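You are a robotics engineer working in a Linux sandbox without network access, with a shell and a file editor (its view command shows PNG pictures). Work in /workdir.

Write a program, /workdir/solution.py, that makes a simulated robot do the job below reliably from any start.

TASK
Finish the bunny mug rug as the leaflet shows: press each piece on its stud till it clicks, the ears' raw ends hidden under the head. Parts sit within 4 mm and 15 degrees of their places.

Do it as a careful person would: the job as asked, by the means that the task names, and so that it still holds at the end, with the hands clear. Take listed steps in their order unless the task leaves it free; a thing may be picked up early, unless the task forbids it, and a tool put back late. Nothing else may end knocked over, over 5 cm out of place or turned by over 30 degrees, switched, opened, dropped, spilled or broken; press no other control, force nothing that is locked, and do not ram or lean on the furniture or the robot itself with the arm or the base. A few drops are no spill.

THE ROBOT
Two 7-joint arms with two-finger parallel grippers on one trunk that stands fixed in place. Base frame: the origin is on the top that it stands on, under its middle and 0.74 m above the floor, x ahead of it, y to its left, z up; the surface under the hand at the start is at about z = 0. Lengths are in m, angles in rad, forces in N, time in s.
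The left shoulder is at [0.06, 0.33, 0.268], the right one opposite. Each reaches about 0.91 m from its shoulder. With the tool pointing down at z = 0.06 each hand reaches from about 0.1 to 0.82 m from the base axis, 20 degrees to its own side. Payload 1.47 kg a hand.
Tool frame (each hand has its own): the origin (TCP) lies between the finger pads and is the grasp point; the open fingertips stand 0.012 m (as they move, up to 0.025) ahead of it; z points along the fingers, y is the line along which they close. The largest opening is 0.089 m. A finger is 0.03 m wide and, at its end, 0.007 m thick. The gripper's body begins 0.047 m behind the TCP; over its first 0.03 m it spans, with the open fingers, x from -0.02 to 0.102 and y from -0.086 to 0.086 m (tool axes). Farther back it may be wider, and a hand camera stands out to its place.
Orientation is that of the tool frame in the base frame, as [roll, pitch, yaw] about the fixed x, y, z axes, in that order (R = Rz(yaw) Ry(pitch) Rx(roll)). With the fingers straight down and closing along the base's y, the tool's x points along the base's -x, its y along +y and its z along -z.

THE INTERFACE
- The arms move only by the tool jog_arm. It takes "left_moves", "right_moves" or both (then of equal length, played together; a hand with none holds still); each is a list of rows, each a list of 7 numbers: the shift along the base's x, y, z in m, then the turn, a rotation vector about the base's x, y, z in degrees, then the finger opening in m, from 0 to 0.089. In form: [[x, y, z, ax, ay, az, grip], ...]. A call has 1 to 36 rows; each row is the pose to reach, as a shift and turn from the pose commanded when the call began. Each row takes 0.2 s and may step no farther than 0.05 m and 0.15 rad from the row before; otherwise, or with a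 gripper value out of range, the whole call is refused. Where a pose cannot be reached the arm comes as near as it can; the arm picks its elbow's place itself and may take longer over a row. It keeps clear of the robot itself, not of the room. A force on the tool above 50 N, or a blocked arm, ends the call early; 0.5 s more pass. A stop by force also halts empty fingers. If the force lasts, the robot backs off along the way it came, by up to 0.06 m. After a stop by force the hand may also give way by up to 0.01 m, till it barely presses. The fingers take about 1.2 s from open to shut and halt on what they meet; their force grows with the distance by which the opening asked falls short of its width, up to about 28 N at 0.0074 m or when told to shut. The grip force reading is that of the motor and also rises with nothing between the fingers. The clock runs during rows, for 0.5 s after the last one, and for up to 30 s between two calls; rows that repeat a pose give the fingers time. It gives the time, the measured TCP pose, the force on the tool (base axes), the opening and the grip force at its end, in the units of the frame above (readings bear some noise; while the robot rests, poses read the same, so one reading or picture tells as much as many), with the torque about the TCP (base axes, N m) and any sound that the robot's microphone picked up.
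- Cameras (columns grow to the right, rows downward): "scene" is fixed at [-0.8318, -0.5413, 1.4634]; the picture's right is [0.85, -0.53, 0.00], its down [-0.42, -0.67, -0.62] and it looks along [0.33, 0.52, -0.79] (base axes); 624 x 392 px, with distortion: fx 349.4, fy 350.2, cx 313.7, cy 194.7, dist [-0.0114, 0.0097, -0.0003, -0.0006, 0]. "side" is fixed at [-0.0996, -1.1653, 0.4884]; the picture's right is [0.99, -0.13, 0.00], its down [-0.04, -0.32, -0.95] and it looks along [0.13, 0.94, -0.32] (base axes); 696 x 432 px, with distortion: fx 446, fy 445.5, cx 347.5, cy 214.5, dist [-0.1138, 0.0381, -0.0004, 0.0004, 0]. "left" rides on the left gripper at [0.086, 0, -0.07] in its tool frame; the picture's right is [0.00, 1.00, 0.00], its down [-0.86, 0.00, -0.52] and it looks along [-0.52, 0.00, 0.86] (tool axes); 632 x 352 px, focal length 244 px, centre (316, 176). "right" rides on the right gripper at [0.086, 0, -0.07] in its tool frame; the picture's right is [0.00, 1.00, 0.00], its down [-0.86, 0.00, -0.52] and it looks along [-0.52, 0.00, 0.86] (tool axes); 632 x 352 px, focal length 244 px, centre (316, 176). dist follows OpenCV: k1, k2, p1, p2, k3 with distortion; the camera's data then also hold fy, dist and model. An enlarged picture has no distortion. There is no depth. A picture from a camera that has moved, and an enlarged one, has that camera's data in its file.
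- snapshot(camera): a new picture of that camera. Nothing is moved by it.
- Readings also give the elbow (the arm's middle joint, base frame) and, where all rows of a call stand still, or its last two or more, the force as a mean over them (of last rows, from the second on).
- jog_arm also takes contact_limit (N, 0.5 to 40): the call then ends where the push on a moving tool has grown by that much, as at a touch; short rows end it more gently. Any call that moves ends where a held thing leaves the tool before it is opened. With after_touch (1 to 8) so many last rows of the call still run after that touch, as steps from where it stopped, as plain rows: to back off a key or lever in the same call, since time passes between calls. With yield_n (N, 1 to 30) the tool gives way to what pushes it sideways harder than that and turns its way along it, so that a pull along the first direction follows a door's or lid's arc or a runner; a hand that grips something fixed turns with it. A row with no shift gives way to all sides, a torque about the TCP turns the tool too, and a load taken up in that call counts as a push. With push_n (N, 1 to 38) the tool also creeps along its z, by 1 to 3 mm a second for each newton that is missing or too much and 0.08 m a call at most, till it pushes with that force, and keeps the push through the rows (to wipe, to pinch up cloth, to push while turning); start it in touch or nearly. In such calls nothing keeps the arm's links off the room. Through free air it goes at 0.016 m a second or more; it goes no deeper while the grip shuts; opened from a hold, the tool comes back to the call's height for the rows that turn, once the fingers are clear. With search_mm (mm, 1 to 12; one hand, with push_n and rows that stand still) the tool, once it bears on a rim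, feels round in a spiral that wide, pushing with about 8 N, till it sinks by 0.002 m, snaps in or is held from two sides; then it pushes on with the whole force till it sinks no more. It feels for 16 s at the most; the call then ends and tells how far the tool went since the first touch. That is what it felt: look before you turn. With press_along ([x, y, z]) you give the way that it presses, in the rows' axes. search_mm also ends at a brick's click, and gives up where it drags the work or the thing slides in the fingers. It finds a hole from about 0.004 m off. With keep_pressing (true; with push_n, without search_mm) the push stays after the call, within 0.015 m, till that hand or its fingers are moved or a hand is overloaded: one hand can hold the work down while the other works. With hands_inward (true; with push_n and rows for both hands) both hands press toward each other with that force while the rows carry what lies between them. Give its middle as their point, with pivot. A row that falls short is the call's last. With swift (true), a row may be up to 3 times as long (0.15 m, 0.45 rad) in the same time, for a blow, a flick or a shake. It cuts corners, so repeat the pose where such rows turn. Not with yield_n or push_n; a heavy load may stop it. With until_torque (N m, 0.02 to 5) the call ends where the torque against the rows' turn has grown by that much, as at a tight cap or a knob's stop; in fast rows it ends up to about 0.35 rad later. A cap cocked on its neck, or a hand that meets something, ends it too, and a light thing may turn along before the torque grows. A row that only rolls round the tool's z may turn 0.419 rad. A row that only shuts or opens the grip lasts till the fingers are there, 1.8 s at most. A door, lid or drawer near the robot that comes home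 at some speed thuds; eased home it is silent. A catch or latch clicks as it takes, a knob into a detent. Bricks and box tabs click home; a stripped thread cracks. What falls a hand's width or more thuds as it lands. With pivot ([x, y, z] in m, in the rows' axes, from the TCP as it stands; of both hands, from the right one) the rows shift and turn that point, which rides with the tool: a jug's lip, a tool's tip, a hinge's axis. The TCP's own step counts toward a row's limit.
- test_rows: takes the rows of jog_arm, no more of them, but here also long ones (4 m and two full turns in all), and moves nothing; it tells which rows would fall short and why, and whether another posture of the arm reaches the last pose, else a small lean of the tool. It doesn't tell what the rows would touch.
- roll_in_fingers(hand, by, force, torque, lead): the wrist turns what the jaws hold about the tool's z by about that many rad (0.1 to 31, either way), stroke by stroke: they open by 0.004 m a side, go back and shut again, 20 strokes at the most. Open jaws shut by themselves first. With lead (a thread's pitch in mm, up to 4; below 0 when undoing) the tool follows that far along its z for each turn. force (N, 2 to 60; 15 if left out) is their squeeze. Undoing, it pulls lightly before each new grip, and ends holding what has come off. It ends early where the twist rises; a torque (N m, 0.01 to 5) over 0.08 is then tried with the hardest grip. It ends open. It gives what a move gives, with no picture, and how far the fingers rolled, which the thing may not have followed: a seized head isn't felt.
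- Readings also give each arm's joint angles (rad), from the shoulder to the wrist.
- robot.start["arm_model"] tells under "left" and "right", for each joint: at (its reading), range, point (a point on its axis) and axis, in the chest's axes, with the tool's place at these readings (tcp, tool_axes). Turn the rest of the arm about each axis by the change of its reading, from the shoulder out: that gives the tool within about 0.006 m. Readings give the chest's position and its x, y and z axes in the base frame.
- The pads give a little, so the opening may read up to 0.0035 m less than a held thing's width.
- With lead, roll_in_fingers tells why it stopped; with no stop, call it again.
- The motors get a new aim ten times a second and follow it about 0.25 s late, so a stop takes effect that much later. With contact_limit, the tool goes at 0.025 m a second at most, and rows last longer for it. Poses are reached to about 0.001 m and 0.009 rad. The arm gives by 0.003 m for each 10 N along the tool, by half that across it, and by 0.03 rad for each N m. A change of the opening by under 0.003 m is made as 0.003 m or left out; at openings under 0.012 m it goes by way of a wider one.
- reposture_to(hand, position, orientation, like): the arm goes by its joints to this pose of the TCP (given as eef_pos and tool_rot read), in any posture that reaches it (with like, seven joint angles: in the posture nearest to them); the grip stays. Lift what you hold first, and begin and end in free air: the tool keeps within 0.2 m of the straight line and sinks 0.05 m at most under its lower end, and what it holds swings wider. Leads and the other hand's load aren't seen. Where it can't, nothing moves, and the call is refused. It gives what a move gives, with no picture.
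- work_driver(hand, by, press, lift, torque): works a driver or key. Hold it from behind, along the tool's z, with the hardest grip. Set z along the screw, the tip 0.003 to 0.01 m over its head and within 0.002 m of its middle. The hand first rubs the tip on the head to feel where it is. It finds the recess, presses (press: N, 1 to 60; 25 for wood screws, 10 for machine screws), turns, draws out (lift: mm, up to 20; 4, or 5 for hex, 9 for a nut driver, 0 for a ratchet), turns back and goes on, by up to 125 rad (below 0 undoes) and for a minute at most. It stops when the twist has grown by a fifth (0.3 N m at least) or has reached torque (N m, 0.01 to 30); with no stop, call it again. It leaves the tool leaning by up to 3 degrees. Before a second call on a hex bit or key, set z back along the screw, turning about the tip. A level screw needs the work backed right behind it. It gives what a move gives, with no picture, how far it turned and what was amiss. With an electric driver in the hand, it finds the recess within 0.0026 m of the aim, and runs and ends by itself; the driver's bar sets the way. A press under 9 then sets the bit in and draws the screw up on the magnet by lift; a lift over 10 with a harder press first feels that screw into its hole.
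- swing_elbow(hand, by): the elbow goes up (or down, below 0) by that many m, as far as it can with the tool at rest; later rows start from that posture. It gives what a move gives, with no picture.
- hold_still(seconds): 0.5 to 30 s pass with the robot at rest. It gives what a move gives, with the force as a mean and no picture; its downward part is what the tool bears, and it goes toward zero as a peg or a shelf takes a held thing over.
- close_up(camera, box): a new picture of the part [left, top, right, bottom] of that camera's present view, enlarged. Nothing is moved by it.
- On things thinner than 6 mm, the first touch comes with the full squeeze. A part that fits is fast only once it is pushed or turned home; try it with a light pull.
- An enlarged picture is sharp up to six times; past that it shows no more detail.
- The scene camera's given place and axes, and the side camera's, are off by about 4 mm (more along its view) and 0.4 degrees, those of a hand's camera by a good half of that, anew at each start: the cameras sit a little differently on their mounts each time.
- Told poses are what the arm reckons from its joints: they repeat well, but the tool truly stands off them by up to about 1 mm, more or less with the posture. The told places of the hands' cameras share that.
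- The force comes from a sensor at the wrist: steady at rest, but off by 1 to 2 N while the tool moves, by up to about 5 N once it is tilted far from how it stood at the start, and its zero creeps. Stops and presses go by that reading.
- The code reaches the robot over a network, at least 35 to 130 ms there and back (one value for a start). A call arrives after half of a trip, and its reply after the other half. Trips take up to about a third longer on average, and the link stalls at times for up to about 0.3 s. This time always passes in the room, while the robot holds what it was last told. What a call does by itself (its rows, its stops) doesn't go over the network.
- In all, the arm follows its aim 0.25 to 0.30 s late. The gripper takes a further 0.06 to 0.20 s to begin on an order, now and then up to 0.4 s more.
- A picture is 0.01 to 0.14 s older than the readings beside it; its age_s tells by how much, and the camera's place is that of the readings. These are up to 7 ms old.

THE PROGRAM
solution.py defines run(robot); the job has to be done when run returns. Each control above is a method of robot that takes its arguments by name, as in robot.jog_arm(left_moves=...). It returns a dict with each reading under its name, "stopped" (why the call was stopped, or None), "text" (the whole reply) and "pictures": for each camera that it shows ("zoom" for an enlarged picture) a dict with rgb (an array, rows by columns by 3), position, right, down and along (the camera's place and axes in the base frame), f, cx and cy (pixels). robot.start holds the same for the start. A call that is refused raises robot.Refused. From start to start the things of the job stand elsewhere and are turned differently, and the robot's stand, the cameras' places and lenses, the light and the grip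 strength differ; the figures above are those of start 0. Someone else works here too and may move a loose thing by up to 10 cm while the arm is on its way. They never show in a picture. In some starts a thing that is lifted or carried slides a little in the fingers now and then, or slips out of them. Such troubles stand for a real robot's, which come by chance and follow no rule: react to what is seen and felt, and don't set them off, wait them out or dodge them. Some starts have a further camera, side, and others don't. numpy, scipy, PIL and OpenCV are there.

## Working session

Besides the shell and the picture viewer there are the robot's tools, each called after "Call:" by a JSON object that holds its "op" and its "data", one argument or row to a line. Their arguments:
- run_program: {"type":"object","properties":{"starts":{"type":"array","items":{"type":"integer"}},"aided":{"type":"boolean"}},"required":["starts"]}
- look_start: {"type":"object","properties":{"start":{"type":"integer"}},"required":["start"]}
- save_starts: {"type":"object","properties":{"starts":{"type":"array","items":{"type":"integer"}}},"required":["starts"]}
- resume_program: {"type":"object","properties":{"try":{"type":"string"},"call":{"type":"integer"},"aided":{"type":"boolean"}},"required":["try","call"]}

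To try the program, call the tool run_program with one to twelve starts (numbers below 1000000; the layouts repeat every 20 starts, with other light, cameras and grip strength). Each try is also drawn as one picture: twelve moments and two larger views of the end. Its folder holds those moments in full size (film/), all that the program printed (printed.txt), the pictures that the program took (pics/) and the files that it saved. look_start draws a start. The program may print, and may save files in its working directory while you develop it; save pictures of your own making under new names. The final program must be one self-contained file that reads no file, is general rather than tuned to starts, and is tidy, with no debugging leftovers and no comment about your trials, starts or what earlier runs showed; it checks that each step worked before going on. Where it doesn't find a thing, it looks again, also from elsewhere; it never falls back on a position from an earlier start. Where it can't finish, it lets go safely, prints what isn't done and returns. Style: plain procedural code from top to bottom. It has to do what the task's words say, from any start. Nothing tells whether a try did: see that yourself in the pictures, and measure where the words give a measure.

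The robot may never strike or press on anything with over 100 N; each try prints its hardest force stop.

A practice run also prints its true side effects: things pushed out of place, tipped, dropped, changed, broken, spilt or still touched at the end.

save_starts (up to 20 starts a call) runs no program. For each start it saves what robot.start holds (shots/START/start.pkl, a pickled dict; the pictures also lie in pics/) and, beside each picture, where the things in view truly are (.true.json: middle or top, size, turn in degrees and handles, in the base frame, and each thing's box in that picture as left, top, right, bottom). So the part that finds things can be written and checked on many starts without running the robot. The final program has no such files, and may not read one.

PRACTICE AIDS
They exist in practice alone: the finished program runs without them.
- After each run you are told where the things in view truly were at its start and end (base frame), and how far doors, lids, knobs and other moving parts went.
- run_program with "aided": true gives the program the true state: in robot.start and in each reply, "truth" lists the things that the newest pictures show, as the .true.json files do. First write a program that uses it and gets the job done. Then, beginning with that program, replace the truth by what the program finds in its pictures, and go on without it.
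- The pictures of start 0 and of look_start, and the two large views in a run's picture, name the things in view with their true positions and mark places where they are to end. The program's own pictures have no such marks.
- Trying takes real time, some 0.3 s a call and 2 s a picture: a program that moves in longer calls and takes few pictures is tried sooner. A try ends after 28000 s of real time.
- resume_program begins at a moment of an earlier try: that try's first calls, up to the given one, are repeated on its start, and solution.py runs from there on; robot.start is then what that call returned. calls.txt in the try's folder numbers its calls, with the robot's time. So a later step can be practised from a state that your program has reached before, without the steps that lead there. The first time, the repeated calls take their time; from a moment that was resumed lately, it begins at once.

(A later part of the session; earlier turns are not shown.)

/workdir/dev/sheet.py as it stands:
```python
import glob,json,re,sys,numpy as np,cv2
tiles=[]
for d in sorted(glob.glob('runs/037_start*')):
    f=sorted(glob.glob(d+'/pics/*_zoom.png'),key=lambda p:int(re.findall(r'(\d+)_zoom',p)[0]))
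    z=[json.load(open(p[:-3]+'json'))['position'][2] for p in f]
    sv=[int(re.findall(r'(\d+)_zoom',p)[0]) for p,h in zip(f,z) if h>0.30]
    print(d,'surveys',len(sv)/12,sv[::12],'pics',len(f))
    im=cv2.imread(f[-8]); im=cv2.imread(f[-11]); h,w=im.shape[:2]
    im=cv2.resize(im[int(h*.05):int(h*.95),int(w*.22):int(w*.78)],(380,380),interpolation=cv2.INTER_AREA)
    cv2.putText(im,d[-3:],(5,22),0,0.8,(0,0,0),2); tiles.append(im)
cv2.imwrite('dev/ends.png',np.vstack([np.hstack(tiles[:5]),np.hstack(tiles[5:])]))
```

View /workdir/dev/ends.png

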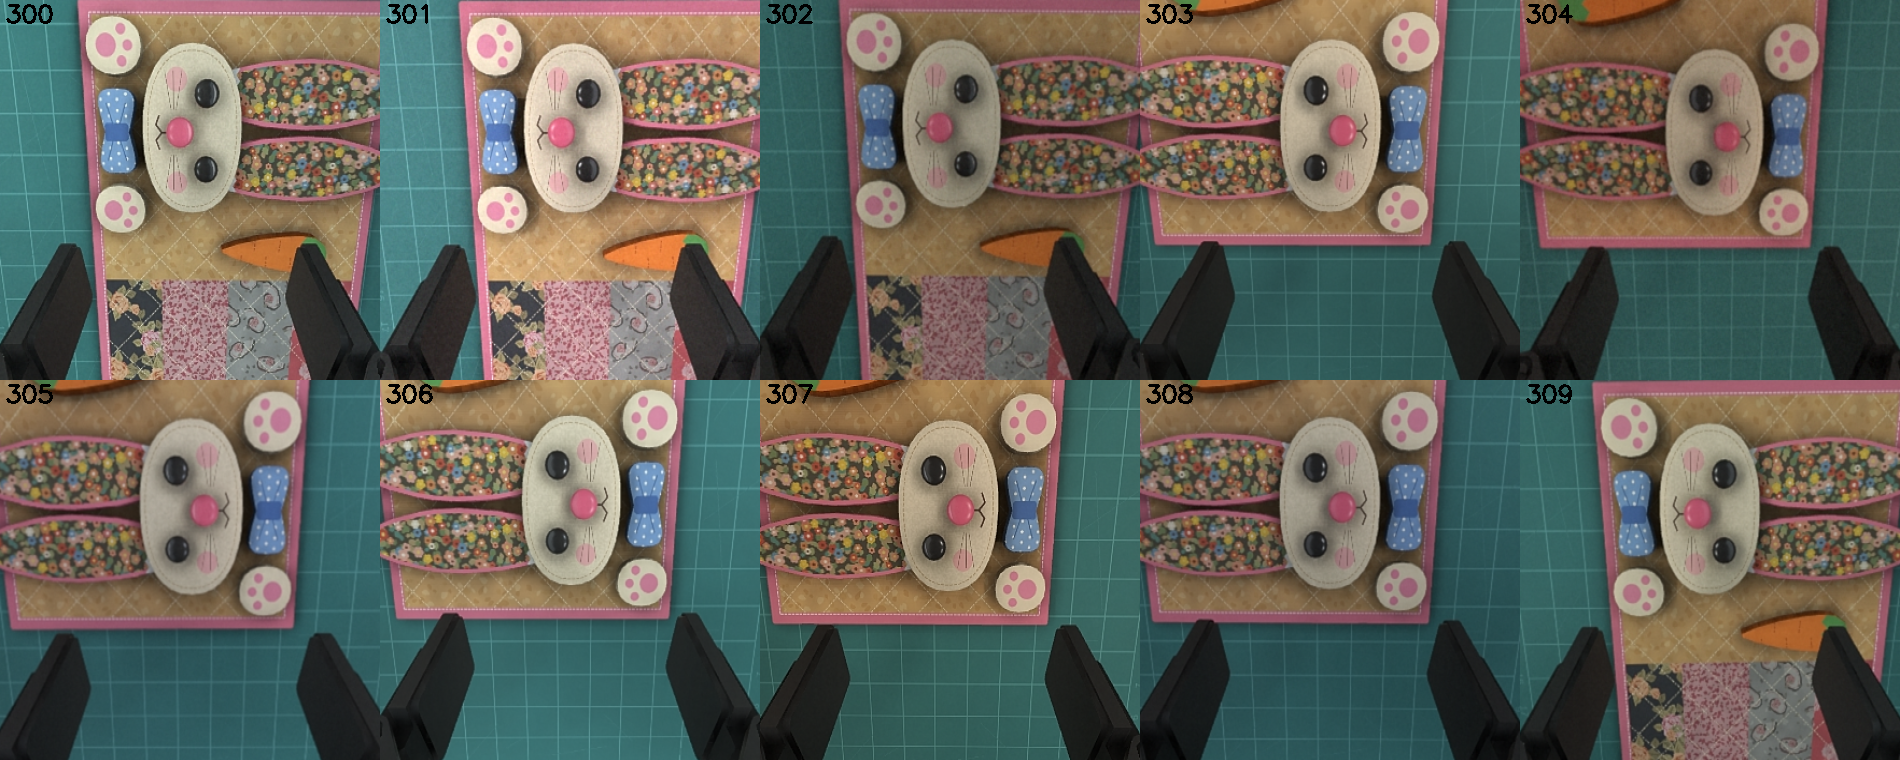

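Call:
{"op": "run_program", "data": {
  "starts": [310,311,312,313,314,315,316,317,318,319]
}}

```text
start 310: the program ran to its end; ended at 759 s after 515 calls; force stops 0; side effects: none; picture: runs/038_start310/film.png
truly, at the start (base frame, m): padded floral ear middle [0.534, 0.2, 0.008], turned 81.0 degrees; padded floral ear middle [0.417, -0.319, 0.008], turned 25.0 degrees; felt paw middle [0.531, -0.043, 0.008], turned -152.0 degrees; felt paw middle [0.327, -0.305, 0.008], turned -173.0 degrees; dotted bow middle [0.384, 0.225, 0.008], turned 147.0 degrees; felt carrot middle [0.398, -0.44, 0.008], turned 75.0 degrees; felt bunny head middle [0.212, 0.126, 0.01], turned -123.0 degrees; button eye middle [0.53, -0.366, 0.008], turned -25.0 degrees; button eye middle [0.538, -0.137, 0.008], turned -109.0 degrees; button nose middle [0.205, -0.297, 0.008], turned 162.0 degrees; bunny mug rug middle [0.387, -0.08, 0.014], turned -90.0 degrees; teal class mat middle [0.382, -0.08, 0.002], turned -90.0 degrees; leaflet middle [0.677, -0.08, 0.133], turned -90.0 degrees
truly, at the end (base frame, m): padded floral ear middle [0.441, 0.004, 0.015], turned -89.0 degrees; padded floral ear middle [0.441, -0.039, 0.015], turned -90.0 degrees; felt paw middle [0.312, 0.028, 0.015], turned -91.0 degrees; felt paw middle [0.312, -0.064, 0.015], turned -90.0 degrees; dotted bow middle [0.312, -0.018, 0.015], turned 91.0 degrees; felt carrot middle [0.417, -0.092, 0.015], turned -89.0 degrees; felt bunny head middle [0.36, -0.018, 0.028], turned -91.0 degrees; button eye middle [0.368, -0.037, 0.036], turned -25.0 degrees; button eye middle [0.368, 0.001, 0.036], turned -111.0 degrees; button nose middle [0.353, -0.018, 0.036], turned -106.0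 degrees; red fabric middle [0.314, -0.623, 0.021], its own corners [[0.376, -0.675, 0.014], [0.322, -0.529, 0.003], [0.314, -0.665, 0.045], [0.292, -0.782, 0.001]], 20% lying open
Every piece has clicked. Not seen in place: none

start 311: the program ran to its end; ended at 752 s after 478 calls; force stops 0; side effects: none; picture: runs/038_start311/film.png
truly, at the start (base frame, m): padded floral ear middle [0.208, 0.038, 0.008], turned -170.0 degrees; padded floral ear middle [0.496, -0.37, 0.008], turned 2.0 degrees; felt paw middle [0.465, 0.286, 0.008], turned -35.0 degrees; felt paw middle [0.256, -0.329, 0.008], turned -54.0 degrees; dotted bow middle [0.285, 0.129, 0.008], turned -113.0 degrees; felt carrot middle [0.385, -0.36, 0.008], turned 121.0 degrees; felt bunny head middle [0.324, 0.283, 0.01], turned -66.0 degrees; button eye middle [0.256, -0.21, 0.008], turned 61.0 degrees; button eye middle [0.218, -0.245, 0.008], turned 1.0 degrees; button nose middle [0.198, -0.332, 0.008], turned -180.0 degrees; bunny mug rug middle [0.387, -0.08, 0.014], turned -90.0 degrees; teal class mat middle [0.382, -0.08, 0.002], turned -90.0 degrees; leaflet middle [0.677, -0.08, 0.133], turned -90.0 degrees
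truly, at the end (base frame, m): padded floral ear middle [0.442, 0.005, 0.015], turned -90.0 degrees; padded floral ear middle [0.441, -0.038, 0.015], turned -91.0 degrees; felt paw middle [0.313, 0.031, 0.015], turned -90.0 degrees; felt paw middle [0.312, -0.061, 0.015], turned -90.0 degrees; dotted bow middle [0.313, -0.015, 0.015], turned -89.0 degrees; felt carrot middle [0.418, -0.09, 0.015], turned -91.0 degrees; felt bunny head middle [0.361, -0.016, 0.028], turned -90.0 degrees; button eye middle [0.368, 0.003, 0.036], turned 151.0 degrees; button eye middle [0.369, -0.035, 0.036], turned -120.0 degrees; button nose middle [0.354, -0.016, 0.036], turned 92.0 degrees; red fabric middle [0.314, -0.623, 0.021], its own corners [[0.376, -0.675, 0.014], [0.322, -0.529, 0.003], [0.314, -0.665, 0.045], [0.292, -0.782, 0.001]], 20% lying open
Every piece has clicked. Not seen in place: none

start 312: the program ran to its end; ended at 823 s after 537 calls; force stops 0; side effects: none; picture: runs/038_start312/film.png
truly, at the start (base frame, m): padded floral ear middle [0.254, 0.233, 0.008], turned -80.0 degrees; padded floral ear middle [0.51, -0.337, 0.008], turned -17.0 degrees; felt paw middle [0.545, 0.096, 0.008], turned 169.0 degrees; felt paw middle [0.262, -0.456, 0.008], turned 153.0 degrees; dotted bow middle [0.403, 0.287, 0.008], turned 150.0 degrees; felt carrot middle [0.396, -0.398, 0.008], turned 47.0 degrees; felt bunny head middle [0.178, 0.054, 0.009], turned 18.0 degrees; button eye middle [0.323, -0.465, 0.007], turned -2.0 degrees; button eye middle [0.361, -0.247, 0.008], turned 33.0 degrees; button nose middle [0.463, -0.451, 0.008], turned -111.0 degrees; bunny mug rug middle [0.387, -0.08, 0.014], turned -90.0 degrees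; teal class mat middle [0.382, -0.08, 0.002], turned -90.0 degrees; leaflet middle [0.677, -0.08, 0.133], turned -90.0 degrees
truly, at the end (base frame, m): padded floral ear middle [0.442, 0.003, 0.015], turned -90.0 degrees; padded floral ear middle [0.442, -0.038, 0.015], turned -89.0 degrees; felt paw middle [0.313, 0.028, 0.015], turned -90.0 degrees; felt paw middle [0.313, -0.064, 0.015], turned -88.0 degrees; dotted bow middle [0.313, -0.018, 0.015], turned 90.0 degrees; felt carrot middle [0.419, -0.092, 0.015], turned -90.0 degrees; felt bunny head middle [0.361, -0.018, 0.028], turned -89.0 degrees; button eye middle [0.369, -0.037, 0.036], turned -3.0 degrees; button eye middle [0.369, 0.001, 0.036], turned 124.0 degrees; button nose middle [0.354, -0.018, 0.036], turned -20.0 degrees; red fabric middle [0.314, -0.623, 0.021], its own corners [[0.376, -0.675, 0.014], [0.322, -0.529, 0.003], [0.314, -0.665, 0.045], [0.292, -0.782, 0.001]], 20% lying open
Every piece has clicked. Not seen in place: none

start 313: the program ran to its end; ended at 1143 s after 747 calls; force stops 0; side effects: none; picture: runs/038_start313/film.png
truly, at the start (base frame, m): padded floral ear middle [0.422, 0.152, 0.008], turned 6.0 degrees; padded floral ear middle [0.287, -0.468, 0.008], turned -25.0 degrees; felt paw middle [0.311, 0.086, 0.008], turned 168.0 degrees; felt paw middle [0.17, -0.222, 0.008], turned 150.0 degrees; dotted bow middle [0.498, 0.197, 0.008], turned -1.0 degrees; felt carrot middle [0.162, -0.456, 0.008], turned -124.0 degrees; felt bunny head middle [0.209, 0.179, 0.01], turned 107.0 degrees; button nose middle [0.402, -0.494, 0.008], turned 53.0 degrees; bunny mug rug middle [0.337, -0.13, 0.014], turned -90.0 degrees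; teal class mat middle [0.332, -0.13, 0.002], turned -90.0 degrees; leaflet middle [0.627, -0.13, 0.133], turned -90.0 degrees
truly, at the end (base frame, m): padded floral ear middle [0.391, -0.045, 0.015], turned -91.0 degrees; padded floral ear middle [0.391, -0.086, 0.015], turned -89.0 degrees; felt paw middle [0.263, -0.019, 0.015], turned -91.0 degrees; felt paw middle [0.262, -0.111, 0.015], turned -91.0 degrees; dotted bow middle [0.262, -0.065, 0.015], turned 90.0 degrees; felt carrot middle [0.368, -0.14, 0.015], turned -91.0 degrees; felt bunny head middle [0.31, -0.065, 0.028], turned -91.0 degrees; button eye middle [0.319, -0.047, 0.036], turned 83.0 degrees; button eye middle [0.318, -0.085, 0.036], turned 90.0 degrees; button nose middle [0.303, -0.065, 0.036], turned -27.0 degrees; red fabric middle [0.264, -0.673, 0.021], its own corners [[0.326, -0.725, 0.014], [0.272, -0.579, 0.003], [0.264, -0.715, 0.045], [0.242, -0.832, 0.001]], 20% lying open
Every piece has clicked. Not seen in place: none

start 314: the program ran to its end; ended at 792 s after 503 calls; force stops 0; side effects: none; picture: runs/038_start314/film.png
truly, at the start (base frame, m): padded floral ear middle [0.2, -0.106, 0.008], turned 145.0 degrees; padded floral ear middle [0.505, -0.308, 0.008], turned 172.0 degrees; felt paw middle [0.426, 0.334, 0.008], turned 169.0 degrees; felt paw middle [0.33, -0.352, 0.008], turned -125.0 degrees; dotted bow middle [0.25, 0.29, 0.008], turned 139.0 degrees; felt carrot middle [0.239, -0.348, 0.008], turned -89.0 degrees; felt bunny head middle [0.511, 0.242, 0.01], turned 68.0 degrees; button eye middle [0.551, -0.171, 0.008], turned -72.0 degrees; button eye middle [0.245, -0.291, 0.008], turned 36.0 degrees; button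 nose middle [0.344, -0.258, 0.008], turned 40.0 degrees; bunny mug rug middle [0.387, -0.03, 0.014], turned -90.0 degrees; teal class mat middle [0.382, -0.03, 0.002], turned -90.0 degrees; leaflet middle [0.681, -0.02, 0.133], turned -90.0 degrees
truly, at the end (base frame, m): padded floral ear middle [0.44, 0.055, 0.015], turned -89.0 degrees; padded floral ear middle [0.439, 0.011, 0.015], turned -91.0 degrees; felt paw middle [0.311, 0.08, 0.015], turned -90.0 degrees; felt paw middle [0.31, -0.012, 0.015], turned -91.0 degrees; dotted bow middle [0.311, 0.034, 0.015], turned -91.0 degrees; felt carrot middle [0.416, -0.041, 0.015], turned -90.0 degrees; felt bunny head middle [0.359, 0.033, 0.028], turned -90.0 degrees; button eye middle [0.367, 0.053, 0.036], turned -132.0 degrees; button eye middle [0.367, 0.015, 0.036], turned 6.0 degrees; button nose middle [0.352, 0.033, 0.036], turned 128.0 degrees; red fabric middle [0.314, -0.573, 0.021], its own corners [[0.376, -0.625, 0.014], [0.322, -0.479, 0.003], [0.314, -0.615, 0.045], [0.292, -0.732, 0.001]], 20% lying open
Every piece has clicked. Not seen in place: none

start 315: the program ran to its end; ended at 689 s after 446 calls; force stops 0; side effects: none; picture: runs/038_start315/film.png
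truly, at the start (base frame, m): padded floral ear middle [0.487, 0.297, 0.008], turned 87.0 degrees; padded floral ear middle [0.436, -0.156, 0.008], turned 152.0 degrees; felt paw middle [0.25, 0.355, 0.008], turned -17.0 degrees; felt paw middle [0.238, -0.093, 0.008], turned 32.0 degrees; dotted bow middle [0.312, 0.35, 0.008], turned 14.0 degrees; felt carrot middle [0.232, 0.006, 0.008], turned -160.0 degrees; felt bunny head middle [0.214, 0.211, 0.01], turned -10.0 degrees; button eye middle [0.477, -0.251, 0.008], turned -159.0 degrees; bunny mug rug middle [0.387, 0.07, 0.014], turned -90.0 degrees; teal class mat middle [0.382, 0.07, 0.002], turned -90.0 degrees; leaflet middle [0.677, 0.07, 0.133], turned -90.0 degrees; green class mat middle [0.34, 0.07, -0.133], turned 90.0 degrees
truly, at the end (base frame, m): padded floral ear middle [0.443, 0.151, 0.015], turned -89.0 degrees; padded floral ear middle [0.443, 0.108, 0.015], turned -90.0 degrees; felt paw middle [0.314, 0.174, 0.015], turned -89.0 degrees; felt paw middle [0.315, 0.082, 0.015], turned -91.0 degrees; dotted bow middle [0.314, 0.128, 0.015], turned 91.0 degrees; felt carrot middle [0.42, 0.055, 0.015], turned -90.0 degrees; felt bunny head middle [0.362, 0.129, 0.028], turned -91.0 degrees; button eye middle [0.37, 0.147, 0.036], turned -160.0 degrees; button eye middle [0.37, 0.109, 0.036], turned -97.0 degrees; button nose middle [0.355, 0.129, 0.036], turned -126.0 degrees; red fabric middle [0.314, -0.473, 0.021], its own corners [[0.376, -0.525, 0.014], [0.322, -0.379, 0.003], [0.314, -0.515, 0.045], [0.292, -0.632, 0.001]], 20% lying open
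Every piece has clicked. Not seen in place: none

start 316: the program ran to its end; ended at 863 s after 559 calls; force stops 0; side effects: none; picture: runs/038_start316/film.png
truly, at the start (base frame, m): padded floral ear middle [0.45, 0.212, 0.008], turned -147.0 degrees; padded floral ear middle [0.421, -0.283, 0.008], turned -62.0 degrees; felt paw middle [0.228, 0.061, 0.008], turned -10.0 degrees; felt paw middle [0.279, -0.41, 0.008], turned -52.0 degrees; dotted bow middle [0.539, 0.253, 0.008], turned 128.0 degrees; felt carrot middle [0.244, -0.325, 0.008], turned 53.0 degrees; felt bunny head middle [0.326, 0.244, 0.01], turned -72.0 degrees; button eye middle [0.531, -0.015, 0.008], turned -121.0 degrees; button eye middle [0.284, -0.244, 0.008], turned 174.0 degrees; button nose middle [0.221, -0.115, 0.008], turned 118.0 degrees; bunny mug rug middle [0.387, -0.08, 0.014], turned -90.0 degrees; teal class mat middle [0.382, -0.08, 0.002], turned -90.0 degrees; leaflet middle [0.677, -0.08, 0.133], turned -90.0 degrees
truly, at the end (base frame, m): padded floral ear middle [0.442, 0.001, 0.015], turned -89.0 degrees; padded floral ear middle [0.442, -0.042, 0.015], turned -91.0 degrees; felt paw middle [0.313, 0.026, 0.015], turned -89.0 degrees; felt paw middle [0.313, -0.066, 0.015], turned -89.0 degrees; dotted bow middle [0.313, -0.02, 0.015], turned -89.0 degrees; felt carrot middle [0.419, -0.094, 0.015], turned -90.0 degrees; felt bunny head middle [0.361, -0.02, 0.028], turned -90.0 degrees; button eye middle [0.369, -0.001, 0.036], turned -123.0 degrees; button eye middle [0.369, -0.039, 0.036], turned 171.0 degrees; button nose middle [0.354, -0.02, 0.036], turned -151.0 degrees; red fabric middle [0.314, -0.623, 0.021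], its own corners [[0.376, -0.675, 0.014], [0.322, -0.529, 0.003], [0.314, -0.665, 0.045], [0.292, -0.782, 0.001]], 20% lying open
Every piece has clicked. Not seen in place: none

start 317: the program ran to its end; ended at 1153 s after 703 calls; force stops 0; side effects: none; picture: runs/038_start317/film.png
truly, at the start (base frame, m): padded floral ear middle [0.421, 0.182, 0.008], turned -82.0 degrees; padded floral ear middle [0.534, -0.291, 0.008], turned -76.0 degrees; felt paw middle [0.457, 0.342, 0.008], turned 122.0 degrees; felt paw middle [0.225, -0.29, 0.008], turned -136.0 degrees; dotted bow middle [0.352, 0.36, 0.007], turned 112.0 degrees; felt carrot middle [0.389, -0.369, 0.008], turned 177.0 degrees; felt bunny head middle [0.234, 0.243, 0.01], turned 36.0 degrees; button eye middle [0.529, -0.067, 0.008], turned -159.0 degrees; button eye middle [0.292, -0.369, 0.008], turned -85.0 degrees; button nose middle [0.439, -0.368, 0.008], turned 69.0 degrees; leaflet middle [0.677, -0.03, 0.133], turned -90.0 degrees; bunny mug rug middle [0.387, -0.03, 0.014], turned -90.0 degrees; teal class mat middle [0.382, -0.03, 0.002], turned -90.0 degrees
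truly, at the end (base frame, m): padded floral ear middle [0.439, 0.055, 0.015], turned -91.0 degrees; padded floral ear middle [0.439, 0.014, 0.015], turned -90.0 degrees; felt paw middle [0.31, 0.08, 0.015], turned -89.0 degrees; felt paw middle [0.31, -0.012, 0.015], turned -89.0 degrees; dotted bow middle [0.31, 0.034, 0.015], turned 90.0 degrees; felt carrot middle [0.416, -0.04, 0.015], turned -83.0 degrees; felt bunny head middle [0.358, 0.034, 0.028], turned -89.0 degrees; button eye middle [0.366, 0.054, 0.036], turned 143.0 degrees; button eye middle [0.367, 0.016, 0.036], turned -83.0 degrees; button nose middle [0.351, 0.034, 0.036], turned 160.0 degrees; red fabric middle [0.314, -0.573, 0.021], its own corners [[0.376, -0.625, 0.014], [0.322, -0.479, 0.003], [0.314, -0.615, 0.045], [0.292, -0.732, 0.001]], 20% lying open
Every piece has clicked. Not seen in place: none

start 318: the program ran to its end; ended at 717 s after 479 calls; force stops 0; side effects: none; picture: runs/038_start318/film.png
truly, at the start (base frame, m): padded floral ear middle [0.436, 0.424, 0.008], turned -22.0 degrees; padded floral ear middle [0.451, -0.153, 0.008], turned -68.0 degrees; felt paw middle [0.517, 0.348, 0.008], turned -34.0 degrees; felt paw middle [0.248, -0.233, 0.008], turned -162.0 degrees; dotted bow middle [0.527, 0.24, 0.008], turned -126.0 degrees; felt carrot middle [0.189, -0.135, 0.008], turned 67.0 degrees; felt bunny head middle [0.302, 0.399, 0.01], turned 46.0 degrees; button eye middle [0.237, 0.073, 0.008], turned -30.0 degrees; button eye middle [0.459, -0.292, 0.008], turned 94.0 degrees; button nose middle [0.108, 0.014, 0.005], turned -8.0 degrees; bunny mug rug middle [0.387, 0.07, 0.014], turned -90.0 degrees; teal class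 mat middle [0.382, 0.07, 0.002], turned -90.0 degrees; leaflet middle [0.677, 0.07, 0.133], turned -90.0 degrees
truly, at the end (base frame, m): padded floral ear middle [0.441, 0.149, 0.015], turned -89.0 degrees; padded floral ear middle [0.441, 0.107, 0.015], turned -90.0 degrees; felt paw middle [0.312, 0.173, 0.015], turned -90.0 degrees; felt paw middle [0.313, 0.081, 0.015], turned -90.0 degrees; dotted bow middle [0.312, 0.127, 0.015], turned -90.0 degrees; felt carrot middle [0.418, 0.054, 0.015], turned -89.0 degrees; felt bunny head middle [0.36, 0.127, 0.028], turned -89.0 degrees; button eye middle [0.368, 0.146, 0.036], turned -119.0 degrees; button eye middle [0.369, 0.108, 0.036], turned 96.0 degrees; button nose middle [0.353, 0.127, 0.036], turned -7.0 degrees; red fabric middle [0.314, -0.473, 0.021], its own corners [[0.376, -0.525, 0.014], [0.322, -0.379, 0.003], [0.314, -0.515, 0.045], [0.292, -0.632, 0.001]], 20% lying open
Every piece has clicked. Not seen in place: none

start 319: the program ran to its end; ended at 745 s after 468 calls; force stops 0; side effects: none; picture: runs/038_start319/film.png
truly, at the start (base frame, m): padded floral ear middle [0.378, 0.35, 0.008], turned 12.0 degrees; padded floral ear middle [0.206, -0.068, 0.008], turned 31.0 degrees; felt paw middle [0.496, 0.3, 0.008], turned -140.0 degrees; felt paw middle [0.261, -0.273, 0.008], turned 158.0 degrees; dotted bow middle [0.294, 0.375, 0.008], turned 157.0 degrees; felt carrot middle [0.471, -0.243, 0.008], turned -73.0 degrees; felt bunny head middle [0.228, 0.247, 0.01], turned -67.0 degrees; button eye middle [0.376, -0.148, 0.008], turned -37.0 degrees; button eye middle [0.303, -0.35, 0.008], turned -30.0 degrees; button nose middle [0.511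, -0.042, 0.008], turned 148.0 degrees; bunny mug rug middle [0.387, 0.02, 0.014], turned -90.0 degrees; teal class mat middle [0.382, 0.02, 0.002], turned -90.0 degrees; leaflet middle [0.677, 0.02, 0.133], turned -90.0 degrees
truly, at the end (base frame, m): padded floral ear middle [0.443, 0.104, 0.015], turned -90.0 degrees; padded floral ear middle [0.443, 0.062, 0.015], turned -90.0 degrees; felt paw middle [0.314, 0.129, 0.015], turned -91.0 degrees; felt paw middle [0.314, 0.037, 0.015], turned -90.0 degrees; dotted bow middle [0.314, 0.083, 0.015], turned 91.0 degrees; felt carrot middle [0.42, 0.009, 0.015], turned -88.0 degrees; felt bunny head middle [0.362, 0.083, 0.028], turned -90.0 degrees; button eye middle [0.37, 0.102, 0.036], turned 53.0 degrees; button eye middle [0.37, 0.064, 0.036], turned -30.0 degrees; button nose middle [0.355, 0.083, 0.036], turned 59.0 degrees; red fabric middle [0.314, -0.523, 0.021], its own corners [[0.376, -0.575, 0.014], [0.322, -0.429, 0.003], [0.314, -0.565, 0.045], [0.292, -0.682, 0.001]], 20% lying open
Every piece has clicked. Not seen in place: none
```

```bash
cd /workdir && cat > dev/before.py <<'EOF'
import glob,json,re,sys,numpy as np,cv2
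rows=[]
for d in sorted(glob.glob('runs/%s_start*'%sys.argv[1])):
    f=sorted(glob.glob(d+'/pics/*_zoom.png'),key=lambda p:int(re.findall(r'(\d+)_zoom',p)[0]))
    z=[json.load(open(p[:-3]+'json'))['position'][2] for p in f]
    sv=[i for i,h in enumerate(z) if h>0.30][::12]
    print(d,len(sv),len(f))
    for i in sv[1:]:
        t=[]
        for p in f[i-6:i]:
            im=cv2.resize(cv2.imread(p),(300,188),interpolation=cv2.INTER_AREA)
            cv2.putText(im,d[-3:]+':'+re.findall(r'(\d+)_zoom',p)[0],(5,18),0,0.55,(0,255,255),2); t.append(im)
        rows.append(np.hstack(t))
cv2.imwrite('dev/before.png',np.vstack(rows))
EOF
python dev/before.py 037
```

```text
runs/037_start300 2 133
runs/037_start301 1 138
runs/037_start302 2 131
runs/037_start303 1 113
runs/037_start304 2 122
runs/037_start305 2 136
runs/037_start306 2 148
runs/037_start307 1 125
runs/037_start308 1 118
runs/037_start309 1 118
```

View /workdir/dev/before.png

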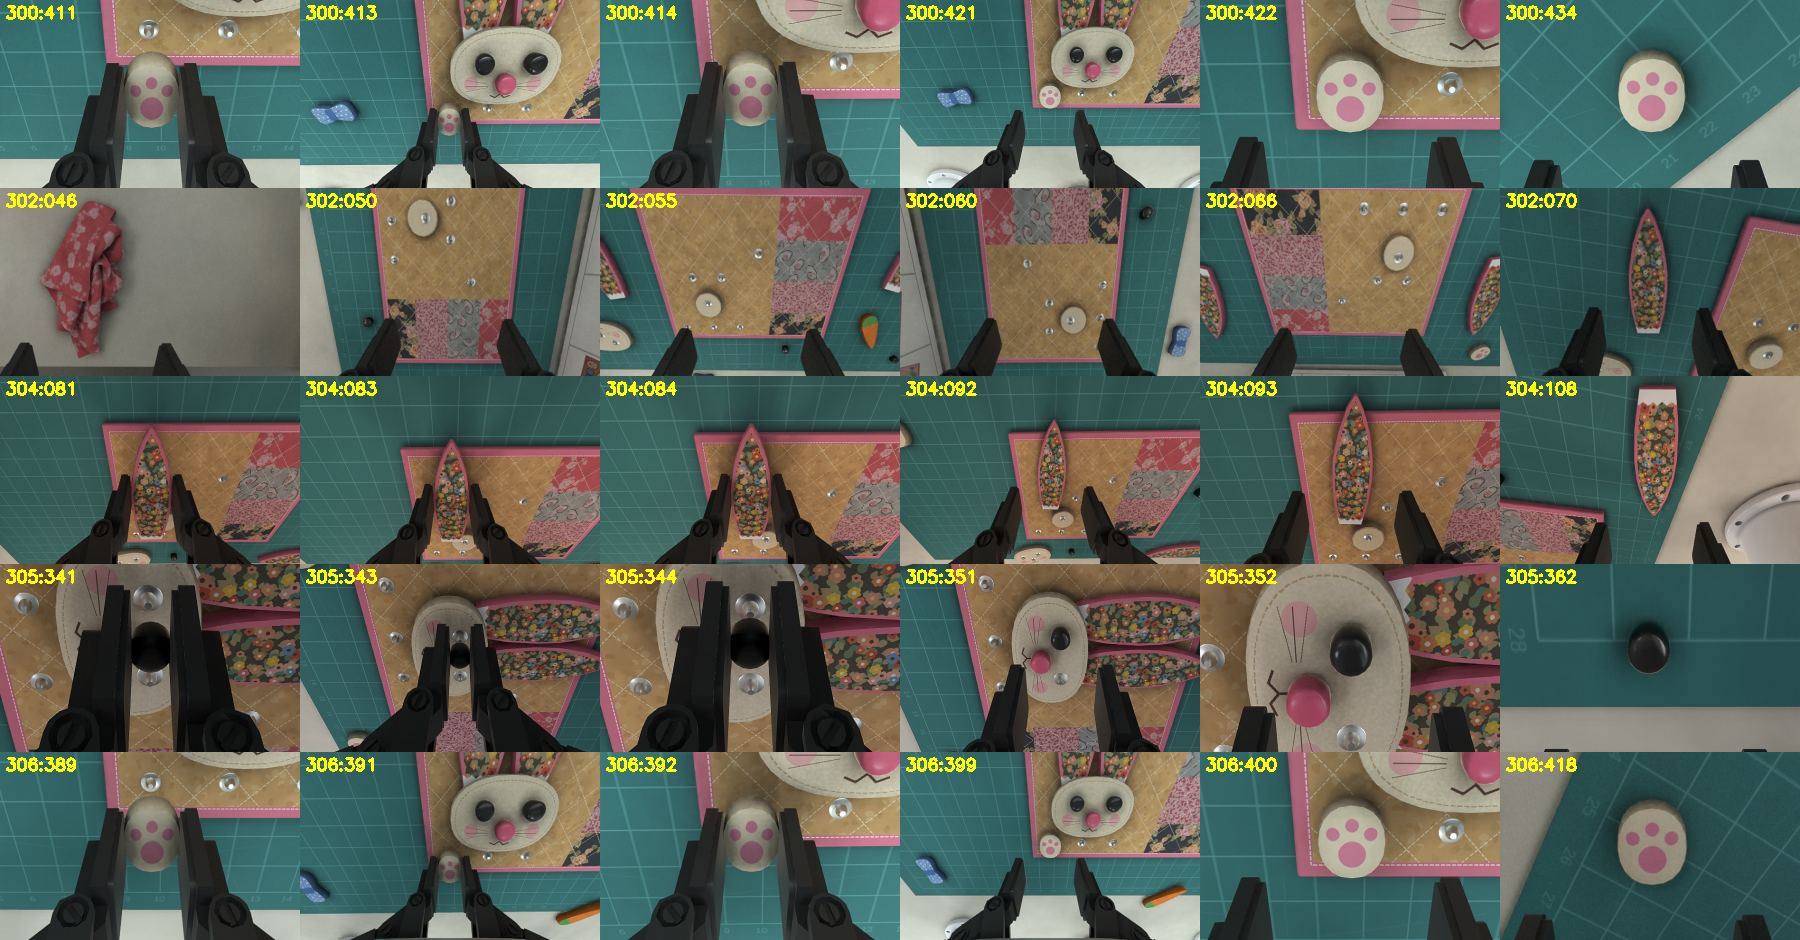

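```bash
cd /workdir && python - <<'EOF'
s=open('dev/endcheck.py').read()
a=s.index('E={'); b=s.index('N=np')
new='''E={310:[(441,4,15,-89),(441,-39,15,-90),(312,28,15,-91),(312,-64,15,-90),(312,-18,15,-89),(417,-92,15,-89),(360,-18,28,-91),(368,1,36),(368,-37,36),(353,-18,36)],
311:[(442,5,15,-90),(441,-38,15,-91),(313,31,15,-90),(312,-61,15,-90),(313,-15,15,-89),(418,-90,15,-91),(361,-16,28,-90),(368,3,36),(369,-35,36),(354,-16,36)],
312:[(442,3,15,-90),(442,-38,15,-89),(313,28,15,-90),(313,-64,15,-88),(313,-18,15,-90),(419,-92,15,-90),(361,-18,28,-89),(369,1,36),(369,-37,36),(354,-18,36)],
313:[(391,-45,15,-91),(391,-86,15,-89),(263,-19,15,-91),(262,-111,15,-91),(262,-65,15,-90),(368,-140,15,-91),(310,-65,28,-91),(319,-47,36),(318,-85,36),(303,-65,36)],
314:[(440,55,15,-89),(439,11,15,-91),(311,80,15,-90),(310,-12,15,-91),(311,34,15,-91),(416,-41,15,-90),(359,33,28,-90),(367,53,36),(367,15,36),(352,33,36)],
315:[(443,151,15,-89),(443,108,15,-90),(314,174,15,-89),(315,82,15,-91),(314,128,15,-89),(420,55,15,-90),(362,129,28,-91),(370,147,36),(370,109,36),(355,129,36)],
316:[(442,1,15,-89),(442,-42,15,-91),(313,26,15,-89),(313,-66,15,-89),(313,-20,15,-89),(419,-94,15,-90),(361,-20,28,-90),(369,-1,36),(369,-39,36),(354,-20,36)],
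317:[(439,55,15,-91),(439,14,15,-90),(310,80,15,-89),(310,-12,15,-89),(310,34,15,-90),(416,-40,15,-83),(358,34,28,-89),(366,54,36),(367,16,36),(351,34,36)],
318:[(441,149,15,-89),(441,107,15,-90),(312,173,15,-90),(313,81,15,-90),(312,127,15,-90),(418,54,15,-89),(360,127,28,-89),(368,146,36),(369,108,36),(353,127,36)],
319:[(443,104,15,-90),(443,62,15,-90),(314,129,15,-91),(314,37,15,-90),(314,83,15,-89),(420,9,15,-88),(362,83,28,-90),(370,102,36),(370,64,36),(355,83,36)]}
R0={310:(387,-80),311:(387,-80),312:(387,-80),313:(337,-130),314:(387,-30),315:(387,70),316:(387,-80),317:(387,-30),318:(387,70),319:(387,20)}
'''
exec(s[:a]+new+s[b:])
EOF
sed -i 's/037_start/038_start/' dev/sheet.py && python dev/sheet.py && python dev/before.py 038 >/dev/null; cmp solution.py runs/038_start319/solution.py && echo same
```

```text
310 worst mm 1.6 worst deg 1.3 rug moved [ 0.2 -0.1] -0.3 deg
311 worst mm 0.9 worst deg 1.7 rug moved [0.7 2.1] -0.7 deg
312 worst mm 1.1 worst deg 2.1 rug moved [1.6 0. ] -0.1 deg
313 worst mm 1.0 worst deg 1.5 rug moved [0.4 2.5] -0.5 deg
314 worst mm 1.7 worst deg 1.7 rug moved [-1.3  1.1] -0.7 deg
315 worst mm 1.2 worst deg 1.3 rug moved [ 3.1 -3.3] 0.3 deg
316 worst mm 1.0 worst deg 1.1 rug moved [ 1.6 -2. ] -0.1 deg
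317 worst mm 1.7 worst deg 7.1 rug moved [-1.4  2. ] -0.1 deg
318 worst mm 1.2 worst deg 0.7 rug moved [ 1.1 -4.5] 0.3 deg
319 worst mm 0.4 worst deg 2.1 rug moved [2.6 1. ] -0.1 deg
runs/038_start310 surveys 1.0 [9] pics 123
runs/038_start311 surveys 1.0 [10] pics 115
runs/038_start312 surveys 1.0 [8] pics 126
runs/038_start313 surveys 3.0 [9, 334, 479] pics 183
runs/038_start314 surveys 1.0 [9] pics 119
runs/038_start315 surveys 1.0 [10] pics 111
runs/038_start316 surveys 1.0 [8] pics 133
runs/038_start317 surveys 2.0 [9, 247] pics 154
runs/038_start318 surveys 1.0 [9] pics 113
runs/038_start319 surveys 2.0 [9, 166] pics 122
same
```

View /workdir/dev/ends.png

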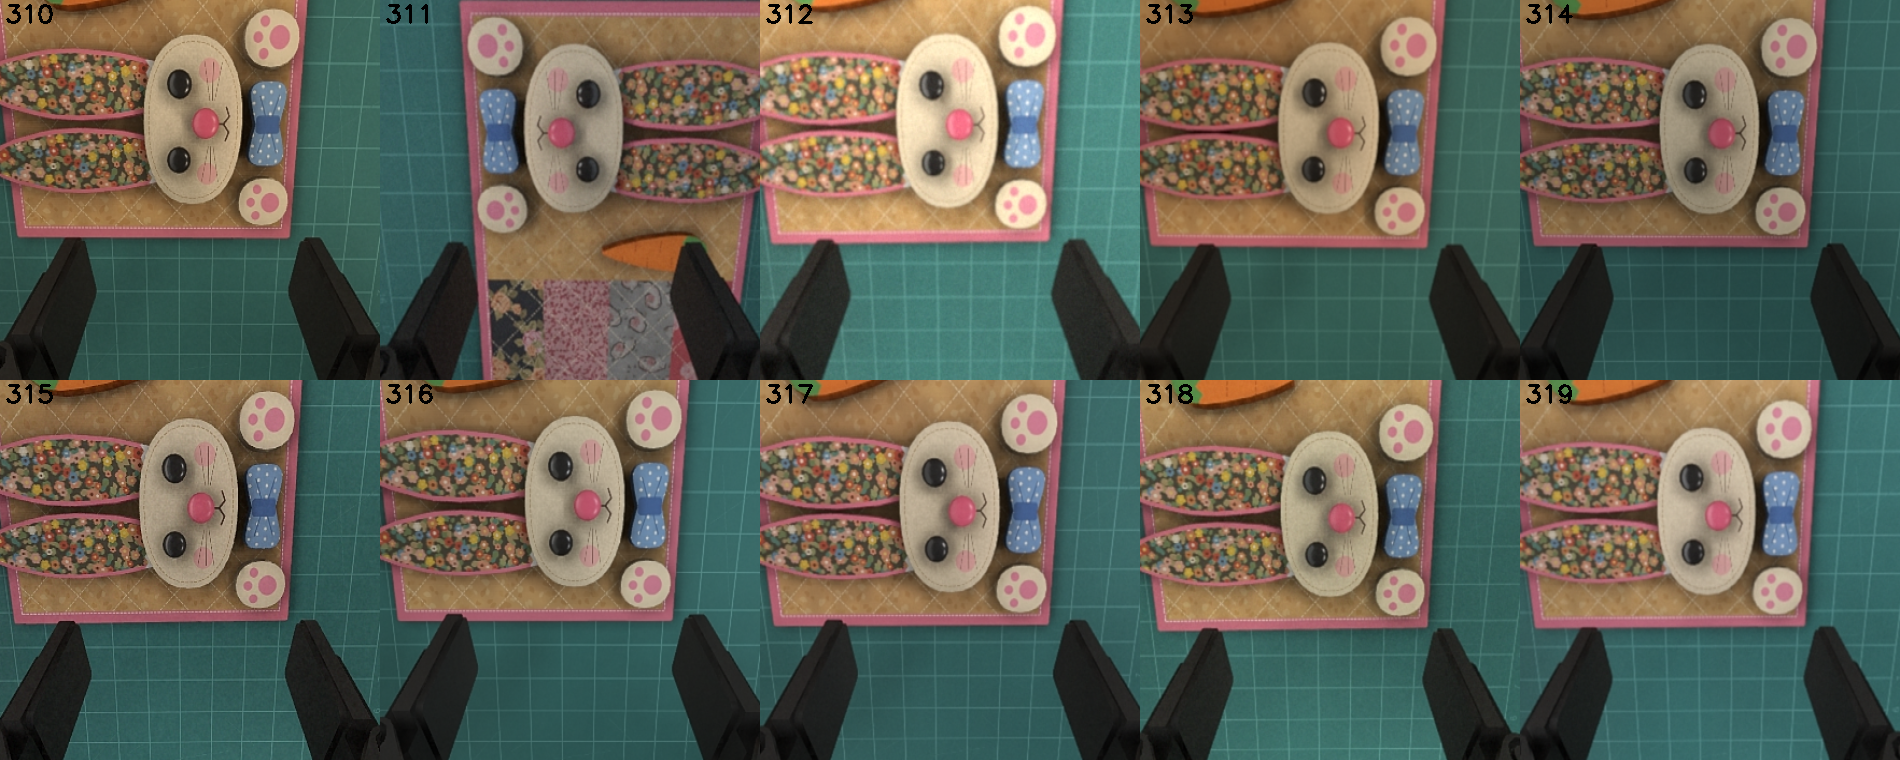

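View /workdir/dev/before.png

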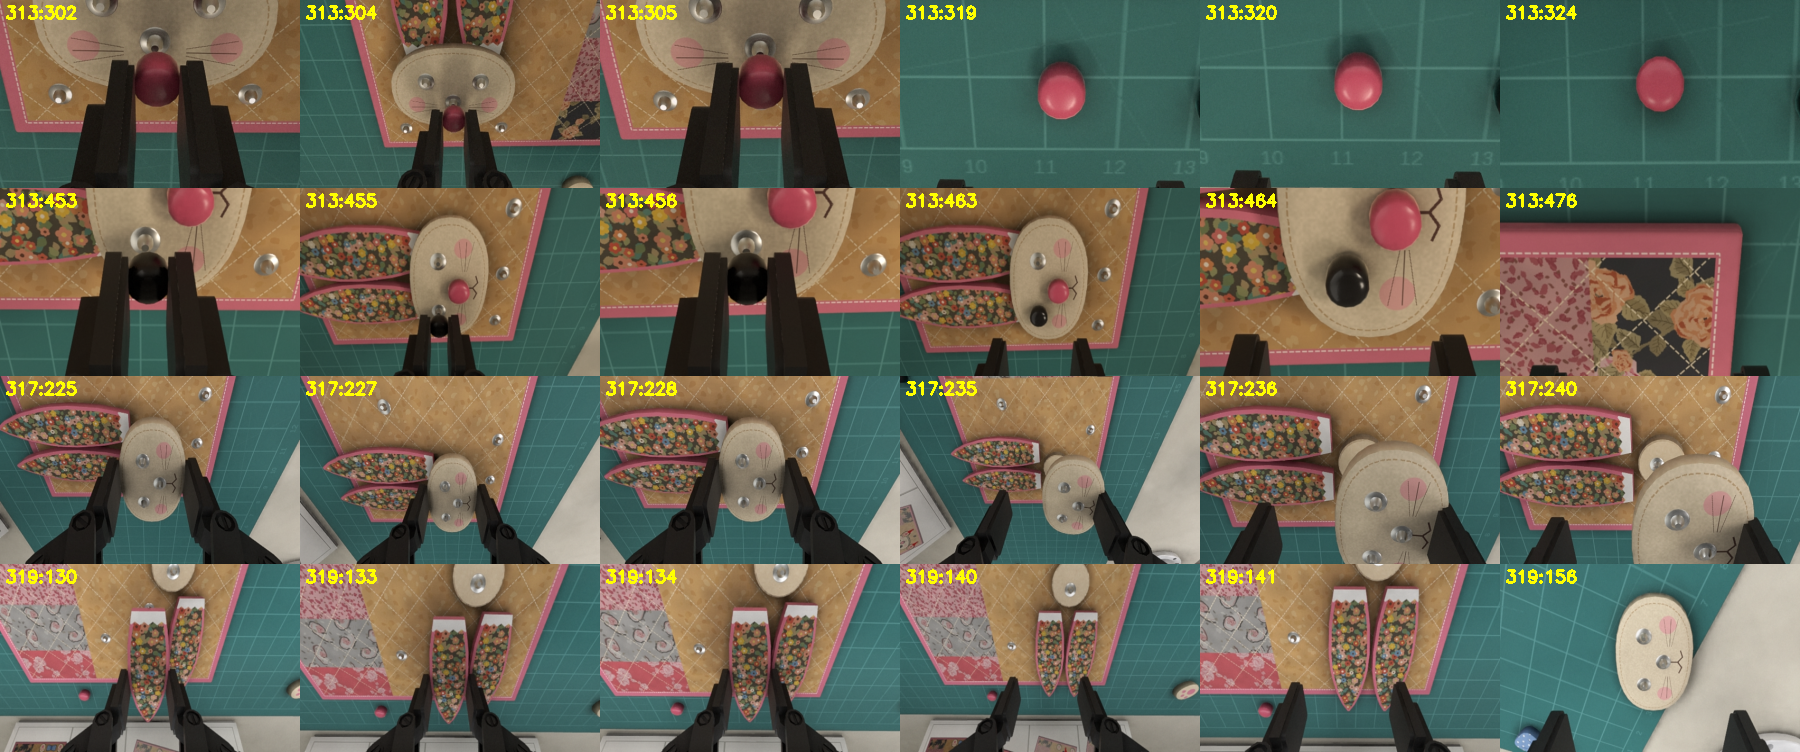

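```bash
cd /workdir && ls runs/038_start317/pics | grep png | tr '\n' ' ' | sed 's/_zoom.png//g' | cut -c1-700; echo; cat > dev/seq.py <<'EOF'
import glob,json,re,sys,numpy as np,cv2
d,a,b=sys.argv[1],int(sys.argv[2]),int(sys.argv[3]); n=int(sys.argv[4]) if len(sys.argv)>4 else 4
num=lambda p:int(re.findall(r'(\d+)_zoom',p)[0])
f=[p for p in sorted(glob.glob('runs/%s/pics/*_zoom.png'%d),key=num) if a<=num(p)<=b]
W=1800//n; t=[]
for p in f:
    print(num(p),json.load(open(p[:-3]+'json'))['position'],end='; ')
    im=cv2.resize(cv2.imread(p),(W,W*5//8),interpolation=cv2.INTER_AREA)
    cv2.putText(im,str(num(p)),(5,18),0,0.55,(0,255,255),2); t.append(im)
while len(t)%n: t.append(t[0]*0)
cv2.imwrite('dev/v.png',np.vstack([np.hstack(t[i:i+n]) for i in range(0,len(t),n)]))
EOF
python dev/seq.py 038_start317 215 256; sed -n 205,240p runs/038_start317/calls.txt | tr '\n' ';'
```

```text
000_left.png 000_right.png 000_scene.png 000_side.png 009 010 015 016 021 022 032 033 038 039 044 045 049 053 057 063 067 072 077 078 081 082 090 091 106 124 128 136 137 139 140 148 149 169 174 177 183 186 191 197 198 213 217 224 225 227 228 235 236 240 247 248 252 253 257 258 267 268 273 274 277 278 282 285 299 307 316 330 334 344 360 365 378 383 389 390 392 393 401 402 419 423 429 430 432 433 441 442 453 457 463 464 466 467 475 476 486 490 496 497 499 500 508 509 524 542 546 552 553 565 569 575 576 578 579 586 587 603 619 624 630 631 633 634 641 642 654 658 664 665 667 668 675 676 693 709 713 719 720 722 723 729 730 742 743 744 745 746 747 748 749 750 751 752 

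217 [0.2195, -0.0652, 0.0994]; 224 [0.3568, -0.0567, 0.1463]; 225 [0.3568, -0.0567, 0.1462]; 227 [0.3576, -0.0552, 0.1295]; 228 [0.3576, -0.0551, 0.1296]; 235 [0.357, -0.0557, 0.1661]; 236 [0.3572, -0.0557, 0.166]; 240 [0.3582, -0.0556, 0.1812]; 247 [0.329, 0.0283, 0.32]; 248 [0.329, 0.0284, 0.32]; 252 [0.3287, 0.2488, 0.3202]; 253 [0.3287, 0.2488, 0.3202]; 205 372.3 s jog_arm;206 373.2 s swing_elbow;207 374.4 s jog_arm;208 374.5 s close_up;209 381.8 s jog_arm;210 383.1 s swing_elbow;211 387.1 s jog_arm;212 390.9 s reposture_to;213 394.5 s jog_arm;214 394.6 s close_up;215 394.7 s close_up;216 397.3 s jog_arm;217 399.3 s swing_elbow;218 400.5 s jog_arm;219 400.6 s close_up;220 400.6 s close_up;221 403.2 s jog_arm;222 404.5 s jog_arm;223 404.5 s close_up;224 404.6 s close_up;225 407.2 s jog_arm;226 408.8 s swing_elbow;227 410.0 s jog_arm;228 412.4 s jog_arm;229 414.8 s jog_arm;230 419.1 s jog_arm;231 420.6 s swing_elbow;232 421.8 s jog_arm;233 421.9 s close_up;234 422.0 s close_up;235 424.6 s jog_arm;236 425.8 s swing_elbow;237 427.0 s jog_arm;238 427.1 s close_up;239 427.1 s close_up;240 429.9 s jog_arm;
```

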